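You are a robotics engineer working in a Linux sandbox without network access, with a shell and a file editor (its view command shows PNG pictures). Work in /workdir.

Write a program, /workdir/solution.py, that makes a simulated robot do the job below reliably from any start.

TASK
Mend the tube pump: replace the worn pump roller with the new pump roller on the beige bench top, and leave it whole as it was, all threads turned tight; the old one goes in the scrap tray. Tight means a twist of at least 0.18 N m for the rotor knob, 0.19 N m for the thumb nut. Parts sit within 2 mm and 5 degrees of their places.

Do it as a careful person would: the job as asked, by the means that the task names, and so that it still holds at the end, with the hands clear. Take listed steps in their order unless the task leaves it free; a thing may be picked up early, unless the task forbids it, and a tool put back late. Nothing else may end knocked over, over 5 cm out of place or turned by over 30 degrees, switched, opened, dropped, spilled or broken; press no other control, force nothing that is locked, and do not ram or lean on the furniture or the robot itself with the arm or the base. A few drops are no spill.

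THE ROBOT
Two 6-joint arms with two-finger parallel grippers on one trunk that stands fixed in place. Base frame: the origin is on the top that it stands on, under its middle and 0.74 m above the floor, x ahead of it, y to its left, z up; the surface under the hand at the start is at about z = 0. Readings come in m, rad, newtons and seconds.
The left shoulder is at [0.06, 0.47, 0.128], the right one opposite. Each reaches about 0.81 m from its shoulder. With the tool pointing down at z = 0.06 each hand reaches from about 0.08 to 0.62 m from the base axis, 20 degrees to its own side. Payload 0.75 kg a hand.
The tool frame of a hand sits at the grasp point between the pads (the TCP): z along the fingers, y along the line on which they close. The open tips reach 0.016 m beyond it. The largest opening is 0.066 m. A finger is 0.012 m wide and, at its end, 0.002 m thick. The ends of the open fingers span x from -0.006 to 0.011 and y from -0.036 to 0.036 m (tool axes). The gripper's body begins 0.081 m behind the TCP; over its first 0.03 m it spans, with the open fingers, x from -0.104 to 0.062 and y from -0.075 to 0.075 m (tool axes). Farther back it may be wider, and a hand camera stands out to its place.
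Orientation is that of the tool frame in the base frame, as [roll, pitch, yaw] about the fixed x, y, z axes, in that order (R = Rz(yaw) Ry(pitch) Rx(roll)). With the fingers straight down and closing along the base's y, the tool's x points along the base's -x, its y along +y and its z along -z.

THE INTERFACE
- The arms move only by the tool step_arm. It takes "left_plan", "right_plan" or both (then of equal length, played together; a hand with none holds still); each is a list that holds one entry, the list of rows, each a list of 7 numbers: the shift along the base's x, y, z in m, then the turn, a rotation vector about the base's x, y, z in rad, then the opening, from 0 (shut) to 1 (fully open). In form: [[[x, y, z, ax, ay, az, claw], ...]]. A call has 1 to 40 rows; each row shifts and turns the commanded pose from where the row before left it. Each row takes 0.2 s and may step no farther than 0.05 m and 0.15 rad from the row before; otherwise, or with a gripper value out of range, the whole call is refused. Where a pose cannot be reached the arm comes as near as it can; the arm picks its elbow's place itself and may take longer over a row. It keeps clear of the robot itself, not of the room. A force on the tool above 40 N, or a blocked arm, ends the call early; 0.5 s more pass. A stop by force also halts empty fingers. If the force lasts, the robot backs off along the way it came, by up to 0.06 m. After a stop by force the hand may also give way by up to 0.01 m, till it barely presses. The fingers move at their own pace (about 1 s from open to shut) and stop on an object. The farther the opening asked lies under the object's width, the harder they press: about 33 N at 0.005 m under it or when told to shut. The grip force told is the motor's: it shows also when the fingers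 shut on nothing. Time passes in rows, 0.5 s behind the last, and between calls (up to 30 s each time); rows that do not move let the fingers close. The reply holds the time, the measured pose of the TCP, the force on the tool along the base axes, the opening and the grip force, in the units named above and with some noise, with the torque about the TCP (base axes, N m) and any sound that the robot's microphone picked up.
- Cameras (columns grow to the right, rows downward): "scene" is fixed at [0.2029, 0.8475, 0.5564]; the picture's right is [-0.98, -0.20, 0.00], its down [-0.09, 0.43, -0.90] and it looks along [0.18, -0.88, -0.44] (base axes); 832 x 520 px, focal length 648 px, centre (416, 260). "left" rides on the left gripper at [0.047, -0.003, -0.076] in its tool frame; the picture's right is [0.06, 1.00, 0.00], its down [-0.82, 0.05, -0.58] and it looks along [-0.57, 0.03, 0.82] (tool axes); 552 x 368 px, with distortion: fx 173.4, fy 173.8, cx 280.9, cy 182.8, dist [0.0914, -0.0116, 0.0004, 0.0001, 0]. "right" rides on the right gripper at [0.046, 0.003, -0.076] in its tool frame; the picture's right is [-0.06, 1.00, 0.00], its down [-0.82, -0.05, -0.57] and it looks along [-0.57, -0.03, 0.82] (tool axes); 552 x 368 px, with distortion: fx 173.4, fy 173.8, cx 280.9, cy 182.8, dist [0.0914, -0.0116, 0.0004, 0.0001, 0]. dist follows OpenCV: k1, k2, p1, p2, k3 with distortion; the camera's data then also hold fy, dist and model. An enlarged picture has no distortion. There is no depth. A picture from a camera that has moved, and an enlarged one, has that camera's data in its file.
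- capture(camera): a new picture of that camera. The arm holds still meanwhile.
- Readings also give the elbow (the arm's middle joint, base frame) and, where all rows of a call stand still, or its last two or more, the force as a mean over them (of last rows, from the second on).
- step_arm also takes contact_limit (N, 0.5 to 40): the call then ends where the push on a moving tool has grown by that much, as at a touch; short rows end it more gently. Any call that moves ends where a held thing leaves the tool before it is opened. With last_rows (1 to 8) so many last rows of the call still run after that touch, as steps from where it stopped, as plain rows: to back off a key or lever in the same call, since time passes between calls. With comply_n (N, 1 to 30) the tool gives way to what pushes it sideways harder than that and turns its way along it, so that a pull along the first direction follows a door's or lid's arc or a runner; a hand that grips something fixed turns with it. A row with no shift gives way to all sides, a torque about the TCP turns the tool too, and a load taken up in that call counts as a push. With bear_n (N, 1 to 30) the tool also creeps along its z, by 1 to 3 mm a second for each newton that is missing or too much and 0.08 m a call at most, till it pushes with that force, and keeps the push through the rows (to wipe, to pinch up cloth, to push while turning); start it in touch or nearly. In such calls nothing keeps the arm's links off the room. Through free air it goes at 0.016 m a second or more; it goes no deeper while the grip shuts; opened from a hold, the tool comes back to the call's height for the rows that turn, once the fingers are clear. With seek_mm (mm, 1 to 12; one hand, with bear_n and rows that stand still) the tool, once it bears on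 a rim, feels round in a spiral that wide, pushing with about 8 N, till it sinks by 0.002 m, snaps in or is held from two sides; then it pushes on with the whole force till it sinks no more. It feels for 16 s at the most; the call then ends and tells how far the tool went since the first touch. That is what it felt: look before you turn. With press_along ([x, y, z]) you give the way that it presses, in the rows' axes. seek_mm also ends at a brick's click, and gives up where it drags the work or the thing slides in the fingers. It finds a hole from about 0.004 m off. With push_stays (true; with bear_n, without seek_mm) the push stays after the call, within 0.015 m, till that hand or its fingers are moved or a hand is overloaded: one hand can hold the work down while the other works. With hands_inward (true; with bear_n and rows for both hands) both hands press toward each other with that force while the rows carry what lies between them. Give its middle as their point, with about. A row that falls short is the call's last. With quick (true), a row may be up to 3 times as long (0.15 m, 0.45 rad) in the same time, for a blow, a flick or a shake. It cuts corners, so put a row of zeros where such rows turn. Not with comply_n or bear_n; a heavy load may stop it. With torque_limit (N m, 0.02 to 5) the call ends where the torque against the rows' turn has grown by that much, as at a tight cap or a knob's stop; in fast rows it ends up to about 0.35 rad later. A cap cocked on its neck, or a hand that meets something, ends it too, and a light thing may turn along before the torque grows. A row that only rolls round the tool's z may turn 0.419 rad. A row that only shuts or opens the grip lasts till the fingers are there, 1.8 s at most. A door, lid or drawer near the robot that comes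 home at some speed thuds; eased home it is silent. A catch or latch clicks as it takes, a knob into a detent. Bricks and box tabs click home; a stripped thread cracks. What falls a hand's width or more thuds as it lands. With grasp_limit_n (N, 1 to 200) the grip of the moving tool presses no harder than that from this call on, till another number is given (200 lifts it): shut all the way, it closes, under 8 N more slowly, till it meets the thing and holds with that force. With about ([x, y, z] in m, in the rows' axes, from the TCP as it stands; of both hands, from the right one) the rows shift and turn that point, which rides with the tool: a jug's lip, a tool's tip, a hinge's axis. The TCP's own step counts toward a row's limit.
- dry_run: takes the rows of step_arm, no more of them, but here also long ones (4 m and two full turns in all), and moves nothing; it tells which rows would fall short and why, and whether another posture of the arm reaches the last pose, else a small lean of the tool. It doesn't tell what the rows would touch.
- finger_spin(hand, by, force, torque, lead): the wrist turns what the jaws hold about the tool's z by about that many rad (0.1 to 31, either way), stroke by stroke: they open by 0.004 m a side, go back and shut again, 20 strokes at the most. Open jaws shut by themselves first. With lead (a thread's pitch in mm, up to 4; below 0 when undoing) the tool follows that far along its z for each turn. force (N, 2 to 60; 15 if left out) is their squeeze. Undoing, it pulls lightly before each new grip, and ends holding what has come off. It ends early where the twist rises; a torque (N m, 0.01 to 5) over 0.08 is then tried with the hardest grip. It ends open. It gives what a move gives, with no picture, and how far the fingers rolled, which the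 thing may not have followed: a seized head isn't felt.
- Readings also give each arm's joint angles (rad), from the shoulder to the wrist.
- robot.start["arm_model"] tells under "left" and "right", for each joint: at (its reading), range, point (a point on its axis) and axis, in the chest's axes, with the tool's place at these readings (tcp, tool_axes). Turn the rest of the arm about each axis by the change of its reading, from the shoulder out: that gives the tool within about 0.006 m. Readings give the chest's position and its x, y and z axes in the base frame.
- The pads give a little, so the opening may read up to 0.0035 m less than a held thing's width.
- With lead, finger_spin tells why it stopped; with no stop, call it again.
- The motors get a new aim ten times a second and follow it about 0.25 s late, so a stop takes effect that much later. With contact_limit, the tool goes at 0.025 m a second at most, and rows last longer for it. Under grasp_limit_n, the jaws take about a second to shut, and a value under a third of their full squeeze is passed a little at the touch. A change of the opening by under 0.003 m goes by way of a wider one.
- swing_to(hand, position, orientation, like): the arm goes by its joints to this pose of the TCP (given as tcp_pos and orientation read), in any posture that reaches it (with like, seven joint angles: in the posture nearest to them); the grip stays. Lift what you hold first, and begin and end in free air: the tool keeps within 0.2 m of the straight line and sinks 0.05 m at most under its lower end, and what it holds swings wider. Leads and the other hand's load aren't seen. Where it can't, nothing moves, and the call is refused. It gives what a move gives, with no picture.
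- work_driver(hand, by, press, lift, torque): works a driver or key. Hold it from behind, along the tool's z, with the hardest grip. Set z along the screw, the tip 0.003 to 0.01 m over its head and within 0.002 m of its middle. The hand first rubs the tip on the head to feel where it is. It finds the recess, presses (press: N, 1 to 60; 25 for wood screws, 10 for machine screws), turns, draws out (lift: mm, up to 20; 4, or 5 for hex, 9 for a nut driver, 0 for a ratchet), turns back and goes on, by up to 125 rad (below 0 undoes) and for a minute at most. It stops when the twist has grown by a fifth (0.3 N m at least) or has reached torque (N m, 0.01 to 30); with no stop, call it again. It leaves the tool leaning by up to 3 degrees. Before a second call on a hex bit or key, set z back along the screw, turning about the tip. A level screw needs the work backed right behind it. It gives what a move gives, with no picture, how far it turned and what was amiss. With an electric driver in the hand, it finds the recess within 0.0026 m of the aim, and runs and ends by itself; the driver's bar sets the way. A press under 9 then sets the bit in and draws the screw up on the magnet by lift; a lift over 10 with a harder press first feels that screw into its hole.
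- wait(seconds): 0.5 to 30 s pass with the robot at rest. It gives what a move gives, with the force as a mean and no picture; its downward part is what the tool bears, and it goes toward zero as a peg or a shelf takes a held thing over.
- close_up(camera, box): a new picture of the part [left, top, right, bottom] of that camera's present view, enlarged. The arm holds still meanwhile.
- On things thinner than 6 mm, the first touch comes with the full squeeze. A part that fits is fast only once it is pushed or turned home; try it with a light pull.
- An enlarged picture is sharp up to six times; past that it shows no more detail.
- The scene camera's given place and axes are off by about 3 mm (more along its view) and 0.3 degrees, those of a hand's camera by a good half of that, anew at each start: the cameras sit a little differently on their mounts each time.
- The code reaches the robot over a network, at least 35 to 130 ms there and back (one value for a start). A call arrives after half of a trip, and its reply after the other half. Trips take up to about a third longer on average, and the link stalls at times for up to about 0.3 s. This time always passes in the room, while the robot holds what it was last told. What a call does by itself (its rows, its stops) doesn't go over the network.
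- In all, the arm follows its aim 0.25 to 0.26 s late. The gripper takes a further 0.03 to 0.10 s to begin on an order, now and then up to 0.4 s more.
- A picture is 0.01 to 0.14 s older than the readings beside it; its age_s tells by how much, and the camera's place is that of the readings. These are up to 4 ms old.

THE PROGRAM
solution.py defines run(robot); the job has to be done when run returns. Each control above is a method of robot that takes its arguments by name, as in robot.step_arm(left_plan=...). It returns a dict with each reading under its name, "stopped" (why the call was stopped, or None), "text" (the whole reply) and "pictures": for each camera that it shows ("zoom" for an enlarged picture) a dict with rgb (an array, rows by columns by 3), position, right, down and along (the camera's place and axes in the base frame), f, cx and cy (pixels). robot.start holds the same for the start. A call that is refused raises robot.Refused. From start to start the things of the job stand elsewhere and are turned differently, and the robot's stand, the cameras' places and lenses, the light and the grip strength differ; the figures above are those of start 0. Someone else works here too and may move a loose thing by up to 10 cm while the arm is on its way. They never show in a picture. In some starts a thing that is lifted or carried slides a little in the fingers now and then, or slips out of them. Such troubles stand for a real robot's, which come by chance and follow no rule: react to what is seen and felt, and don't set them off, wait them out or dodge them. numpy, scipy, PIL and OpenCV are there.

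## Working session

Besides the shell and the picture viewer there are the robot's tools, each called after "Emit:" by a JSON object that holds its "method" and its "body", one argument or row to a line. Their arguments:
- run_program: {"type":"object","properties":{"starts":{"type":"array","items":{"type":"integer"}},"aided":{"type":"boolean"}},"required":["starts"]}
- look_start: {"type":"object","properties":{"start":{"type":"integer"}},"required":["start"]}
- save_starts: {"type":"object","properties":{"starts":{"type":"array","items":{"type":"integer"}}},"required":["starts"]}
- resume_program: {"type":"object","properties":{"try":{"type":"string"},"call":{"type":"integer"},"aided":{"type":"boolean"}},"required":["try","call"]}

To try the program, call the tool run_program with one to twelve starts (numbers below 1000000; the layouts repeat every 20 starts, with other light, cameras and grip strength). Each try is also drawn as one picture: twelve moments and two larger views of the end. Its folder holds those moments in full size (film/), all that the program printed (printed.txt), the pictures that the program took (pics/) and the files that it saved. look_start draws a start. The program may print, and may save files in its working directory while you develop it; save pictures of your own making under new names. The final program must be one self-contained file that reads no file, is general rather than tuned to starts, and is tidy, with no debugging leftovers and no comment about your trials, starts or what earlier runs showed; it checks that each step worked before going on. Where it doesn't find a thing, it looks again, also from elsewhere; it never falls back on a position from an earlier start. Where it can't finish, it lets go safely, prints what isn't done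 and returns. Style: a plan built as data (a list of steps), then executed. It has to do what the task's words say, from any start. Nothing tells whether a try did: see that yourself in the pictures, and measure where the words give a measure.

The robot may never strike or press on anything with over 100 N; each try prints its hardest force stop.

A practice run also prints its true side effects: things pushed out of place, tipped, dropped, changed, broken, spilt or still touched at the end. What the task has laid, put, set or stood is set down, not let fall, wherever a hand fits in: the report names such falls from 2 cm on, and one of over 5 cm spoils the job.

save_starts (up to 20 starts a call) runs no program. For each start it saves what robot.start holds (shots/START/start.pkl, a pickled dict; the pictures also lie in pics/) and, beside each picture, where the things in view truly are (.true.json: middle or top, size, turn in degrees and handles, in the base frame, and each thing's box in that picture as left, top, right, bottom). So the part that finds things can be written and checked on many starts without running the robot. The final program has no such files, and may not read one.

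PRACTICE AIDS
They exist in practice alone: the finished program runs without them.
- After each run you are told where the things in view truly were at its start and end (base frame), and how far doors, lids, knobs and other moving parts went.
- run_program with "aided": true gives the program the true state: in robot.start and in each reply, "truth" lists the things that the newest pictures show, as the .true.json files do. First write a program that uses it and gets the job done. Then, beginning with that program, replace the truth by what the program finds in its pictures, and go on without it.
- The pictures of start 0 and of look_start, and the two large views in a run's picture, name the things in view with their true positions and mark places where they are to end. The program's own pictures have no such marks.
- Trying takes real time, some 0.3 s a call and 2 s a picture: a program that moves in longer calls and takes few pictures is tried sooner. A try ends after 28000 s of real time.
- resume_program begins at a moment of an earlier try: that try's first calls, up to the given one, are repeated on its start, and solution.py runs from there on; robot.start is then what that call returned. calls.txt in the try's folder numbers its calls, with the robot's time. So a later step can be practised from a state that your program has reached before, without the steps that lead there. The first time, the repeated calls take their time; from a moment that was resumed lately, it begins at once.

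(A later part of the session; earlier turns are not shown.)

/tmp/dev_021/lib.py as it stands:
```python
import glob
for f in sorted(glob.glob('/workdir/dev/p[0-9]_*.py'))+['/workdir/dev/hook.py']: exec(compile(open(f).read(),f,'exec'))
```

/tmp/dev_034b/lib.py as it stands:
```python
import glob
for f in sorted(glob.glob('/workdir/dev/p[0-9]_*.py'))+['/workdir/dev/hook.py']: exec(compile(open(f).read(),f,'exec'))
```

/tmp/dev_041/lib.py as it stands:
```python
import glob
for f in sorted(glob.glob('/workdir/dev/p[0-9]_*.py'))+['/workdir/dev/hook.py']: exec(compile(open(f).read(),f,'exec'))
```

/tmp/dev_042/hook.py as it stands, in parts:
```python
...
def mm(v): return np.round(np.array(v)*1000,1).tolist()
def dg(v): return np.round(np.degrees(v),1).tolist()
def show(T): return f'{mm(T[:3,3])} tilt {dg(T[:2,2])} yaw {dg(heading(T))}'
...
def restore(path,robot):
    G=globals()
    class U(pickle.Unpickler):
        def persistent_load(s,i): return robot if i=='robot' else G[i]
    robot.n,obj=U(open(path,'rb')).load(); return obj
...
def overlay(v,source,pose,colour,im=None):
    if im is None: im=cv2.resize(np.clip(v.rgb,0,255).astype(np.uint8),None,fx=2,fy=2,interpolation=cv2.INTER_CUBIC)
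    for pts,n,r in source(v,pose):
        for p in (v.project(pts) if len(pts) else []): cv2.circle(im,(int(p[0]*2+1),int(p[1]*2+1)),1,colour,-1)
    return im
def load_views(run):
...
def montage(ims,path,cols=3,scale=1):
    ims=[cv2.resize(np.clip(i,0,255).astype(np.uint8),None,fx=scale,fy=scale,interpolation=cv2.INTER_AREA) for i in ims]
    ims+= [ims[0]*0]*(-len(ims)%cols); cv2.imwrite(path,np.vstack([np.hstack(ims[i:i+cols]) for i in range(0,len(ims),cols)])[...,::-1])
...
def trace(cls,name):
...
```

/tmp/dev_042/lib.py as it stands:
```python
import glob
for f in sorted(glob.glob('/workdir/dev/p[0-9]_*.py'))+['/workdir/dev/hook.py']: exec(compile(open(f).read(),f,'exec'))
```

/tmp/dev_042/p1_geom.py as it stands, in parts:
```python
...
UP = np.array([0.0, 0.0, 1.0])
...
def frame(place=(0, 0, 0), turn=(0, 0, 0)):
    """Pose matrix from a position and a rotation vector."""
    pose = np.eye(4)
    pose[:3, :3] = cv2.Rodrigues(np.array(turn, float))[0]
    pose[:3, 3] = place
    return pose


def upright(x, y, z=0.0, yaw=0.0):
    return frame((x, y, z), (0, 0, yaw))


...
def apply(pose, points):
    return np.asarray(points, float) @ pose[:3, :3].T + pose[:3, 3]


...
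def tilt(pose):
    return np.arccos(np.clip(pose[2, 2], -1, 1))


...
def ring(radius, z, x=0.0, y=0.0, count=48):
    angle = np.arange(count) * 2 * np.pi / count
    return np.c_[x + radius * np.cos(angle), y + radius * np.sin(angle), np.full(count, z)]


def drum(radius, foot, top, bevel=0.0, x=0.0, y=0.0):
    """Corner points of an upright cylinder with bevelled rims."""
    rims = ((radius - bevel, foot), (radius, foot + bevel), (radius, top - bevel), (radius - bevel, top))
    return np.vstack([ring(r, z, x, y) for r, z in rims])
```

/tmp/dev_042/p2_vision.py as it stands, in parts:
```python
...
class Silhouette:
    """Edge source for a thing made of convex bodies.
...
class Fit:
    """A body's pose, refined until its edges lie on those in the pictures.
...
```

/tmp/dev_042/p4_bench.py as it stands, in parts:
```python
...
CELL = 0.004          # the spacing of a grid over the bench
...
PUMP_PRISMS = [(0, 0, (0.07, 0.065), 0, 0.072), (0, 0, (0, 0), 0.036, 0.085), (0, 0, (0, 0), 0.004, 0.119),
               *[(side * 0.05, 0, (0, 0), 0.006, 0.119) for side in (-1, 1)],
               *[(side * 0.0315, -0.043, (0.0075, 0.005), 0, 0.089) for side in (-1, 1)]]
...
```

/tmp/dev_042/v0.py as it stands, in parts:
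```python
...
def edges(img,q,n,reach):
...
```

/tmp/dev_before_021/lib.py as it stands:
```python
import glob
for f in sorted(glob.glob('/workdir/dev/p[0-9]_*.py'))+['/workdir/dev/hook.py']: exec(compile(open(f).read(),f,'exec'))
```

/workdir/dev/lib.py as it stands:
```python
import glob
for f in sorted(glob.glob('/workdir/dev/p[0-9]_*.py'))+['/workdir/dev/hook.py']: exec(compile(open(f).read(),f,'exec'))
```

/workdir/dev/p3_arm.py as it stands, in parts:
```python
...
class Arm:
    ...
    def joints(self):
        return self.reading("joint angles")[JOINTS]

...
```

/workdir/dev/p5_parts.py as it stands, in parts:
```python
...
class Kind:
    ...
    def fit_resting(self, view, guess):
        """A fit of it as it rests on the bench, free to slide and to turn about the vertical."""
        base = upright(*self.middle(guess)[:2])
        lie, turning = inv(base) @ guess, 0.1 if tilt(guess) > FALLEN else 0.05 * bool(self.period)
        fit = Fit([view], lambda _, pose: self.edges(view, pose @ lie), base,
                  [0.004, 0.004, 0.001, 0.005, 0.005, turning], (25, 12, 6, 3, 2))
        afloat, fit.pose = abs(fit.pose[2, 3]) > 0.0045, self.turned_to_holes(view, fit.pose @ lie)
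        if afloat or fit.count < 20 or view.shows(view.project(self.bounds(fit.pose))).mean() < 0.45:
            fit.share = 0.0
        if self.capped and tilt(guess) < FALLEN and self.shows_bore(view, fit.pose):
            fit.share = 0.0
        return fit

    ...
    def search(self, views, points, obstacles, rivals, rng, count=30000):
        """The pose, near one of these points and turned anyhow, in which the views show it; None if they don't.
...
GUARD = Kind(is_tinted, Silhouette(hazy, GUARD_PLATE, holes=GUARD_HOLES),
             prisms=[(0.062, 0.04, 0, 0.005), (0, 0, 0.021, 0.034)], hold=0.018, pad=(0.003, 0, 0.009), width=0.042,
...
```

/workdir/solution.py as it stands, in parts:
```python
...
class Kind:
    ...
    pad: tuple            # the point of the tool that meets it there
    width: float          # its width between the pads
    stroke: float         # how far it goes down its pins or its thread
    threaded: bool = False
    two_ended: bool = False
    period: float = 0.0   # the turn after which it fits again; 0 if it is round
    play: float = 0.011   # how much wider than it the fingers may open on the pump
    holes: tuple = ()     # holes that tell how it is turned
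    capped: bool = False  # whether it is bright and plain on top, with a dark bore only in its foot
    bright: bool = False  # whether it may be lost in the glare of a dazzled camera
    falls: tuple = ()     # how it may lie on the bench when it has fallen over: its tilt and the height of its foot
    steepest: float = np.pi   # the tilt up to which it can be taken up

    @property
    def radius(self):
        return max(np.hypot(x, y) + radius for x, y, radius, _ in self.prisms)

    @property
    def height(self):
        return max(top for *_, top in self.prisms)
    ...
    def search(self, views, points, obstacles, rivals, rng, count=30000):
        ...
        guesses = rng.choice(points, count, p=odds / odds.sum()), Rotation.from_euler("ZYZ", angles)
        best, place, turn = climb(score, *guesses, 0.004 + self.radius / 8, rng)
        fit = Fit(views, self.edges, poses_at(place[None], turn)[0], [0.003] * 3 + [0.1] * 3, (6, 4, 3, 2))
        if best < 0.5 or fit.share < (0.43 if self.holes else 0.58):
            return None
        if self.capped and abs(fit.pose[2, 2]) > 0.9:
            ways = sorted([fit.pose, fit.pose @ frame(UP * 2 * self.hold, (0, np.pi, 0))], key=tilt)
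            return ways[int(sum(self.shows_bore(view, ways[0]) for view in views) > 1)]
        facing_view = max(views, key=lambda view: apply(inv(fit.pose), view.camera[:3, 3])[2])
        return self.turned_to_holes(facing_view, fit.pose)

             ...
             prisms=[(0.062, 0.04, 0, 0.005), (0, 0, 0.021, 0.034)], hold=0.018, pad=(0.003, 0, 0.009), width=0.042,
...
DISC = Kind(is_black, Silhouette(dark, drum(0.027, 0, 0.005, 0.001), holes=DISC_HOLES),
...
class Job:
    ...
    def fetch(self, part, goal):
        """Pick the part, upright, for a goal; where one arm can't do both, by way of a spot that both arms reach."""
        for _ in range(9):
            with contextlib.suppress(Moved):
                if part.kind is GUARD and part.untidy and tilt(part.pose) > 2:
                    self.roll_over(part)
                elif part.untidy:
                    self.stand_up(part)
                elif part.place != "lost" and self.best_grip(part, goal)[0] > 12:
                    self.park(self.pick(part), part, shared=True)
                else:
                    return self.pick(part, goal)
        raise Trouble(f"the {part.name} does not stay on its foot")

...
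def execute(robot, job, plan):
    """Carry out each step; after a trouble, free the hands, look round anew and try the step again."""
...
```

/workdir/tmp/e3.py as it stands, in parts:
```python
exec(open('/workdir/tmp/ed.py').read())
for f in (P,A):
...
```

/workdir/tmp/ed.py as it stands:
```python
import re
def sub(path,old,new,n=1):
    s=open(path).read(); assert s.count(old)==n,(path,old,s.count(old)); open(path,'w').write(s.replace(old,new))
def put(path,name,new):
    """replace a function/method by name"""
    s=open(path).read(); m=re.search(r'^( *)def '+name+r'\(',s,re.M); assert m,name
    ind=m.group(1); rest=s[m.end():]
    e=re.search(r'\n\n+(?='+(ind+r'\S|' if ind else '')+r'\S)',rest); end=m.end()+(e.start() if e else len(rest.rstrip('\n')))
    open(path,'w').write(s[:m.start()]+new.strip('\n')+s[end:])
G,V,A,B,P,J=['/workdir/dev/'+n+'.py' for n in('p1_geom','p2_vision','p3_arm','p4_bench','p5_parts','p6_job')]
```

```bash
cd /workdir; cat > tmp/z12.py <<'E'
exec(open('/workdir/dev/lib.py').read())
a=load_views('runs/044_start3'); ims=[]
for i in (81,83,84,100,102,103):
    v=a[i]; g=upright(.376,.260,0,np.radians(97))
    f0=GUARD.fit_resting(v,g); f1=Fit([v],GUARD.edges,g,[.01]*3+[.05]*3,(25,12,6,3,2))
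    print(i,v.side,v.joints.round(2),'rest',round(f0.share,2),show(f0.pose),'free',round(f1.share,2),show(f1.pose), [ (t['centre'],t['yaw']) for t in v.truth if t['name']=='pump guard'])
    ims.append(overlay(v,GUARD.edges,f1.pose,(0,255,0),overlay(v,GUARD.edges,f0.pose,(255,0,0))))
print(np.degrees(a[83].offsets).round(1))
E
python3 tmp/z12.py
```

```text
81 left [ 0.62 -0.21  1.5  -0.07  1.86  0.  ] rest 1.0 [379.5, 261.3, 0.7] tilt [-0.1, -0.0] yaw 97.4 free 0.64 [374.6, 265.0, 26.3] tilt [-3.1, -12.8] yaw 99.6 [([0.374, 0.259, 0.017], 97.0)]
83 left [ 0.76  0.09  1.68 -0.3   1.42 -1.47] rest 0.58 [388.9, 258.5, 0.6] tilt [-0.0, 0.0] yaw 97.2 free 0.59 [386.8, 256.9, 14.6] tilt [-0.8, -14.4] yaw 99.6 [([0.374, 0.259, 0.017], 97.0)]
84 left [ 0.76  0.21  1.84 -0.35  1.13 -1.37] rest 0.49 [388.0, 257.0, 0.1] tilt [-0.0, -0.0] yaw 97.0 free 0.98 [378.7, 256.0, -0.7] tilt [-0.1, 0.1] yaw 96.9 [([0.374, 0.259, 0.017], 97.0)]
100 left [ 0.63 -0.21  1.48 -0.07  1.87  0.  ] rest 1.0 [379.6, 260.6, 0.7] tilt [-0.1, -0.0] yaw 97.3 free 0.65 [374.8, 264.2, 26.0] tilt [-3.0, -12.7] yaw 99.5 [([0.374, 0.259, 0.017], 97.0)]
102 left [ 0.61  0.1   1.65 -0.05  1.44 -2.43] rest 0.99 [379.2, 257.8, -0.7] tilt [0.0, -0.0] yaw 97.0 free 0.99 [379.2, 257.7, -0.8] tilt [0.3, -0.2] yaw 97.0 [([0.374, 0.259, 0.017], 97.0)]
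103 left [ 0.61  0.2   1.83 -0.07  1.1  -2.44] rest 0.88 [378.1, 256.9, -1.6] tilt [-0.2, -0.0] yaw 97.0 free 0.86 [378.1, 256.9, -1.6] tilt [-0.6, -0.0] yaw 97.0 [([0.374, 0.259, 0.017], 97.0)]
[-1.6  0.1  0.1  3.7 -0.5 -0.1]
```

```bash
cd /workdir; cat > tmp/e4.py <<'E'
exec(open('/workdir/tmp/ed.py').read())
sub(P,'''        fit = Fit([view], lambda _, pose: self.edges(view, pose @ lie), base,
                  [0.004, 0.004, 0.001, 0.005, 0.005, turning], (25, 12, 6, 3, 2))
''','''        fits = [Fit([view], lambda _, pose: self.edges(view, pose @ lie), base,
                    [0.004, 0.004, 0.001, 0.005, 0.005, turning], (*reaches, 6, 3, 2)) for reaches in ((25, 12), (9,))]
        fit = max(fits, key=lambda fit: fit.share)
''')
E
python3 tmp/e4.py; cat > tmp/z13.py <<'E'
exec(open('/workdir/dev/lib.py').read())
a=load_views('runs/044_start3')
for i in (83,84,102,103):
    print(i,round(GUARD.fit_resting(a[i],upright(.3795,.261,0,np.radians(97))).share,2),end='; ')
print()
DOME=Silhouette(hazy,drum(0.021,0.005,0.034,0.001))
for run,n,truth in (('6',68,0),('8',69,150),('8',92,150),('10',69,0),('10',98,53),('10',126,180),('10',147,180),('17',138,180)):
    vs=load_views('runs/044_start'+run); views=vs[n-4:n]; place,pump,parts=views[0].search
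    steps,heights=np.arange(-0.12, 0.12, CELL), np.arange(CELL, 0.19, CELL)
    points = np.stack(np.meshgrid(place[0] + steps, place[1] + steps, heights), -1).reshape(-1, 3)
    prisms=[(pump @ frame((x, y, 0)), half, radius, top) for x, y, half, radius, top in PUMP_PRISMS]
    pose=GUARD.search(views,points,prisms,np.zeros((0,3)),np.random.default_rng(0))
    if pose is None: print(run,n,None); continue
    out=[]
    for p in (pose,pose@frame(UP*.005,(np.pi,0,0))):
        f=Fit(views,DOME,p,[.001]*3+[.01]*3,(4,3,2),8); out.append((round(f.share,2),mm(apply(p,ring(.021,.034))[:,2].min())))
    print(run,n,'truth',truth,'tilt',dg(tilt(pose)),out)
E
python3 tmp/z13.py
```

```text
83 0.98; 84 0.98; 102 0.99; 103 0.88; 
6 68 truth 0 tilt 1.3 [(0.91, 34.1), (0.11, -28.9)]
8 69 truth 150 tilt 29.0 [(0.17, 50.5), (0.48, -4.6)]
8 92 truth 150 tilt 29.1 [(0.1, 49.6), (0.55, -5.5)]
10 69 truth 0 tilt 0.8 [(0.89, 36.9), (0.11, -26.1)]
10 98 truth 53 tilt 54.5 [(0.53, 54.2), (0.35, 17.6)]
10 126 truth 180 tilt 1.2 [(0.27, 63.9), (0.61, 0.9)]
10 147 truth 180 tilt 0.8 [(0.28, 62.6), (0.65, -0.4)]
17 138 truth 180 tilt 4.8 [(0.29, 60.9), (0.51, -1.9)]
```

```bash
cd /workdir; cat > tmp/e5.py <<'E'
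exec(open('/workdir/tmp/ed.py').read())
sub(P,'''    capped: bool = False ''','''    dome: object = None   # edges that tell which way up its plate lies
    capped: bool = False ''')
sub(P,'''        facing_view = max(''','''        if self.dome:
            ways = fit.pose, fit.pose @ frame(UP * 0.005, (np.pi, 0, 0))
            return max(ways, key=lambda way: Fit(views, self.dome, way, [0.001] * 3 + [0.01] * 3, (4, 3, 2), 8).share)
        facing_view = max(''')
sub(P,'''             stroke=0.012, period=np.pi, bright=True, falls=[(2.147, 0.0362), (np.pi, 0.034)], steepest=1.15)''',
'''             stroke=0.012, period=np.pi, dome=Silhouette(hazy, drum(0.021, 0.005, 0.034, 0.001)), bright=True,
             falls=[(2.147, 0.0362), (np.pi, 0.034)], steepest=1.15)''')
sub(P,'''# the tilt up to which it can be taken up''','''# the tilt up to which it is searched for''')
sub(J,'''if part.kind is GUARD and part.untidy and tilt(part.pose) > 2:''','''if part.kind is GUARD and part.fallen and tilt(part.pose) > np.pi / 2:''')
E
python3 tmp/e5.py; cat > dev/x11.py <<'E'
def body(robot):
    job=restore('/workdir/runs/042_start560/state_take_off_right_nut.pkl',robot); robot.n=209
    job.arms[0].readings.update({k:v for k,v in robot.start.items() if k.startswith(('left_','right_'))})
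    part=job.parts['guard']; part.place='lost'; part.pose=upright(.2,.15)
    for a in job.arms: a.anchored=False
    execute(robot,job,[('look_round',),('put_on','guard'),('stand_clear',)])
E
cat dev/p[0-9]_*.py dev/hook.py dev/x3.py dev/x10.py dev/x11.py | sed 's/^    RESUME/    pass/' > solution.py; sed -n '205,212p' runs/042_start560/calls.txt | cut -c1-100
```

```text
205 277.2 s close_up
206 279.7 s step_arm
207 280.5 s step_arm
208 281.6 s step_arm
209 284.1 s step_arm
210 286.4 s step_arm
211 287.4 s step_arm
212 287.5 s close_up
```

Emit:
{"method": "resume_program", "body": {
  "try": "042_start560",
  "call": 209,
  "aided": true
}}

```text
start 560: the program ran to its end; ended at 477 s after 115 calls; force stops 0; side effects: none; picture: runs/045_start560/film.png
truly, at the start (base frame, m): pump roller middle [0.416, -0.091, 0.011], turned 25.0 degrees; pump roller middle [0.329, 0.034, 0.087], turned -90.0 degrees; rotor disc middle [0.32, 0.05, 0.105], turned -90.0 degrees; pump guard middle [0.32, 0.05, 0.124], turned -90.0 degrees; rotor knob middle [0.32, 0.05, 0.122], turned -90.0 degrees; thumb nut middle [0.32, 0.1, 0.134], turned -90.0 degrees; thumb nut middle [0.32, 0.0, 0.134], turned -90.0 degrees; worn pump roller middle [0.302, 0.05, 0.087], turned -90.0 degrees; pump scrap top [0.279, -0.145, 0.004], turned -84.0 degrees; scrap tray middle [0.279, -0.145, 0.014], turned -84.0 degrees; pump drive middle [0.32, 0.05, 0.06], turned -90.0 degrees; leaflet middle [0.529, 0.193, 0.133], turned -99.0 degrees; pinion middle [0.28, -0.41, 0.011], turned -88.0 degrees
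truly, at the end (base frame, m): pump roller middle [0.416, -0.091, 0.011], turned 25.0 degrees; pump roller middle [0.328, 0.033, 0.087], turned -89.0 degrees; rotor disc middle [0.319, 0.049, 0.105], turned -89.0 degrees; pump guard middle [0.004, 0.27, 0.026], turned -122.0 degrees; rotor knob middle [0.319, 0.049, 0.122], turned -89.0 degrees; thumb nut middle [0.18, 0.072, 0.022], turned -165.0 degrees; thumb nut middle [0.309, 0.191, 0.022], turned -138.0 degrees; worn pump roller middle [0.3, 0.048, 0.087], turned -89.0 degrees; pump scrap top [0.279, -0.145, 0.004], turned -84.0 degrees; pinion middle [0.28, -0.41, 0.011], turned -88.0 degrees; scrap tray middle [0.279, -0.145, 0.014], turned -84.0 degrees; clamp finger middle [0.4, -0.45, 0.018], turned -96.0 degrees; pump drive middle [0.319, 0.049, 0.06], turned -89.0 degrees
calls | 324 | t | 477 | Trouble: there is no room to turn the guard over | Trouble: there is no room to turn the guard over | Not done: put on guard; stand clear
```

```bash
cd /workdir; grep "^ROLL\|^Trouble\|^SEARCHED\|pick(guard\|roll_over\|   ! " runs/045_start560/trace.txt | cut -c1-190; python3 tmp/w4.py runs/045_start560 249 275 left | cut -c1-150; python3 - <<'E'
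exec(open('/workdir/dev/lib.py').read())
L=open('runs/045_start560/trace.txt').read(); a=load_views('runs/045_start560')
ids=[int(x) for x in re.findall(r' v(\d+) [^\n]*\n[^\n]*sight\(left guard',L)]; print(ids)
montage([a[i].rgb for i in ids[:6]],'tmp/a.png',3,.9)
E
```

```text
ROLL from [144.8, 197.6, 17.1] 179.9 64.7 [(np.float64(inf), 'right'), (np.float64(0.2), 'left'), (np.float64(inf), 'right'), (np.float64(0.4), 'left'), (np.float64(inf), 'right'), (np.float
[249-260 t365] roll_over(guard) 
ROLL to bench [127.4, 204.6, 26.5] 123.1 [([121.0, 207.0, 26.0], 124, -116.0)]
ROLL from [127.4, 204.6, 26.5] 123.1 64.7 [(np.float64(inf), 'right'), (np.float64(0.2), 'left'), (np.float64(inf), 'right'), (np.float64(0.1), 'left')]
[260-269 t388] roll_over(guard) 
ROLL to bench [68.1, 234.9, 26.2] 123.2 [([62.0, 238.0, 26.0], 124, -115.0)]
ROLL from [68.1, 234.9, 26.2] 123.2 65.1 [(np.float64(inf), 'right'), (np.float64(7.7), 'left'), (np.float64(inf), 'right'), (np.float64(4.1), 'left')]
[269-278 t412] roll_over(guard) 
ROLL to bench [8.7, 266.8, 26.4] 123.2 [([4.0, 270.0, 26.0], 124, -122.0)]
ROLL from [8.7, 266.8, 26.4] 123.2 58.6 [(np.float64(inf), 'right'), (np.float64(inf), 'left'), (np.float64(inf), 'right'), (np.float64(inf), 'left')]
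[278-278 t412] roll_over(guard) RAISED Trouble there is no room to turn the guard over
Trouble: there is no room to turn the guard over
ROLL from [7.3, 265.3, 26.8] 123.2 58.6 [(np.float64(inf), 'right'), (np.float64(inf), 'left'), (np.float64(inf), 'right'), (np.float64(inf), 'left')]
[320-320 t472] roll_over(guard) RAISED Trouble there is no room to turn the guard over
Trouble: there is no room to turn the guard over
250 step_arm 1 [0, 0, 0] [0.0, 0.0, 0.0] claw 0 -> [147.7, 349.2, 320.2] F [0.0, -1.0, -0.0] T [-0.02, -0.03, 0.01] gap 65.8 
251 step_arm 9 [-37.4, -136.6, -153.4] [0.0, 0.4, -25.1] claw 1.0 -> [109.7, 214.6, 170.4] F [0.0, -1.0, 1.0] T [0.1, -0.02, -0.02] gap 65.8 
252 swing_to 1 [0, 0, 0] [0.0, 0.0, 0.0] claw 0 -> [109.5, 215.3, 169.9] F [0.0, 0.0, 0.0] T [-0.08, -0.03, 0.03] gap 65.8 
254 step_arm 1 [0.0, 0.0, 0.0] [0.0, 0.0, 0.0] claw 0.0 -> [109.7, 215.7, 169.2] F [0.0, -1.0, 0.0] T [0.05, -0.02, -0.02] gap 0.2 
255 step_arm 4 [1.0, -3.2, -94.6] [-0.5, 0.1, -0.6] claw 0.0 -> [111.3, 213.7, 77.4] F [0.0, -0.0, 1.0] T [0.07, 0.02, 0.01] gap 0.2 
256 step_arm 11 [-21.8, 9.0, -51.5] [0.3, 0.2, -0.0] claw 0.0 -> [89.8, 221.3, 26.0] F [-0.0, -2.0, 1.0] T [0.07, 0.0, -0.02] gap 0.2 
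257 step_arm 8 [-0.1, 0.2, 79.4] [0.1, -0.1, -0.0] claw 0.0 -> [89.7, 226.5, 96.0] F [-1.0, -1.0, -2.0] T [-0.06, -0.05, 0.0] gap 0.2 
258 step_arm 1 [0.5, -0.2, 9.8] [0.1, -0.1, -0.0] claw 0.0 -> [90.0, 224.9, 107.2] F [0.0, 0.0, -2.0] T [-0.05, -0.01, 0.0] gap 0.2 
259 step_arm 16 [-7.5, 59.2, 212.4] [-1.6, 0.6, -57.0] claw 1.0 -> [81.9, 277.5, 325.3] F [1.0, -2.0, 1.0] T [-0.05, -0.06, 0.01] gap 65.6 
261 step_arm 10 [67.6, -85.6, -158.0] [1.4, -0.9, 56.8] claw 1.0 -> [145.7, 194.2, 168.2] F [0.0, 0.0, 1.0] T [0.05, 0.03, -0.04] gap 65.6 
263 step_arm 1 [0.0, 0.0, 0.0] [0.0, 0.0, 0.0] claw 0.0 -> [146.6, 195.1, 165.9] F [1.0, -0.0, 1.0] T [-0.02, 0.0, 0.02] gap 0.0 
264 step_arm 3 [3.1, -3.4, -70.6] [-0.4, -0.0, 0.0] claw 0.0 -> [150.8, 191.7, 98.7] F [1.0, -0.0, 1.0] T [0.07, -0.03, -0.01] gap 0.0 
265 step_arm 11 [-68.9, 33.7, -17.7] [0.1, 0.1, 0.0] claw 0.0 -> [85.3, 226.5, 77.8] F [1.0, -3.0, 1.0] T [0.08, -0.03, 0.0] gap 0.0 
266 step_arm 8 [-0.1, -0.3, 79.9] [-0.0, 0.0, 0.0] claw 0.0 -> [83.2, 227.0, 152.7] F [0.0, 0.0, -2.0] T [-0.04, 0.03, 0.0] gap 0.0 
267 step_arm 1 [-0.1, -0.1, 4.8] [0.1, 0.1, 0.1] claw 0.0 -> [83.4, 226.2, 158.0] F [-1.0, -0.0, -2.0] T [-0.08, -0.05, 0.02] gap 0.0 
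268 step_arm 14 [-6.9, 60.4, 161.1] [-0.9, 0.6, -58.6] claw 1.0 -> [76.6, 281.5, 325.3] F [1.0, -0.0, 2.0] T [-0.06, 0.0, -0.03] gap 65.5 
270 step_arm 10 [14.6, -58.3, -158.0] [0.4, -0.9, 59.1] claw 1.0 -> [90.3, 225.9, 170.8] F [0.0, -1.0, 0.0] T [0.07, 0.03, 0.0] gap 65.5 
272 step_arm 1 [0.0, 0.0, 0.0] [0.0, 0.0, 0.0] claw 0.0 -> [91.2, 226.7, 168.2] F [0.0, 0.0, -1.0] T [0.02, -0.05, 0.02] gap 0.1 
273 step_arm 3 [-0.6, -3.0, -72.9] [-0.2, 0.4, 0.4] claw 0.0 -> [90.6, 224.1, 98.4] F [0.0, 0.0, 2.0] T [0.05, 0.03, -0.02] gap 0.1 
274 step_arm 11 [-67.2, 31.9, -17.2] [0.2, 0.1, -0.1] claw 0.0 -> [23.9, 254.8, 76.9] F [0.0, -3.0, -0.0] T [0.07, -0.01, 0.0] gap 0.1 
275 step_arm 8 [0.1, 0.1, 79.5] [0.1, -0.1, 0.0] claw 0.0 -> [23.5, 258.6, 151.2] F [1.0, 0.0, -1.0] T [-0.08, -0.01, -0.01] gap 0.1 
[15, 17, 18, 19, 20, 21, 22, 38]
```

View /workdir/tmp/a.png

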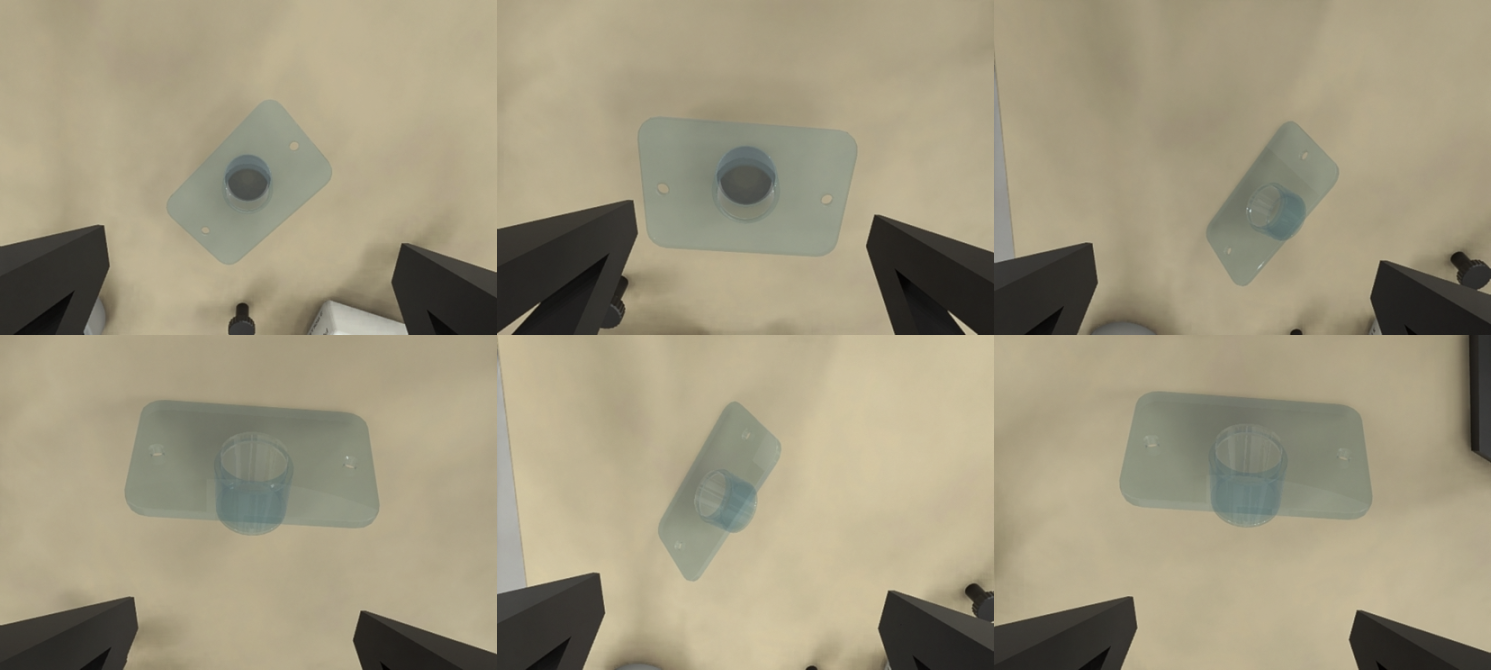

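```bash
cd /workdir; wc -l dev/p[0-9]_*.py; ls runs | tail -20
```

```text
  113 dev/p1_geom.py
  343 dev/p2_vision.py
  357 dev/p3_arm.py
   89 dev/p4_bench.py
  223 dev/p5_parts.py
  820 dev/p6_job.py
 1945 total
042_start564
042_start565
042_start566
042_start567
042_start568
042_start569
043_start10
043_start14
043_start17
043_start3
043_start5
043_start6
043_start8
044_start10
044_start17
044_start3
044_start5
044_start6
044_start8
045_start560
```

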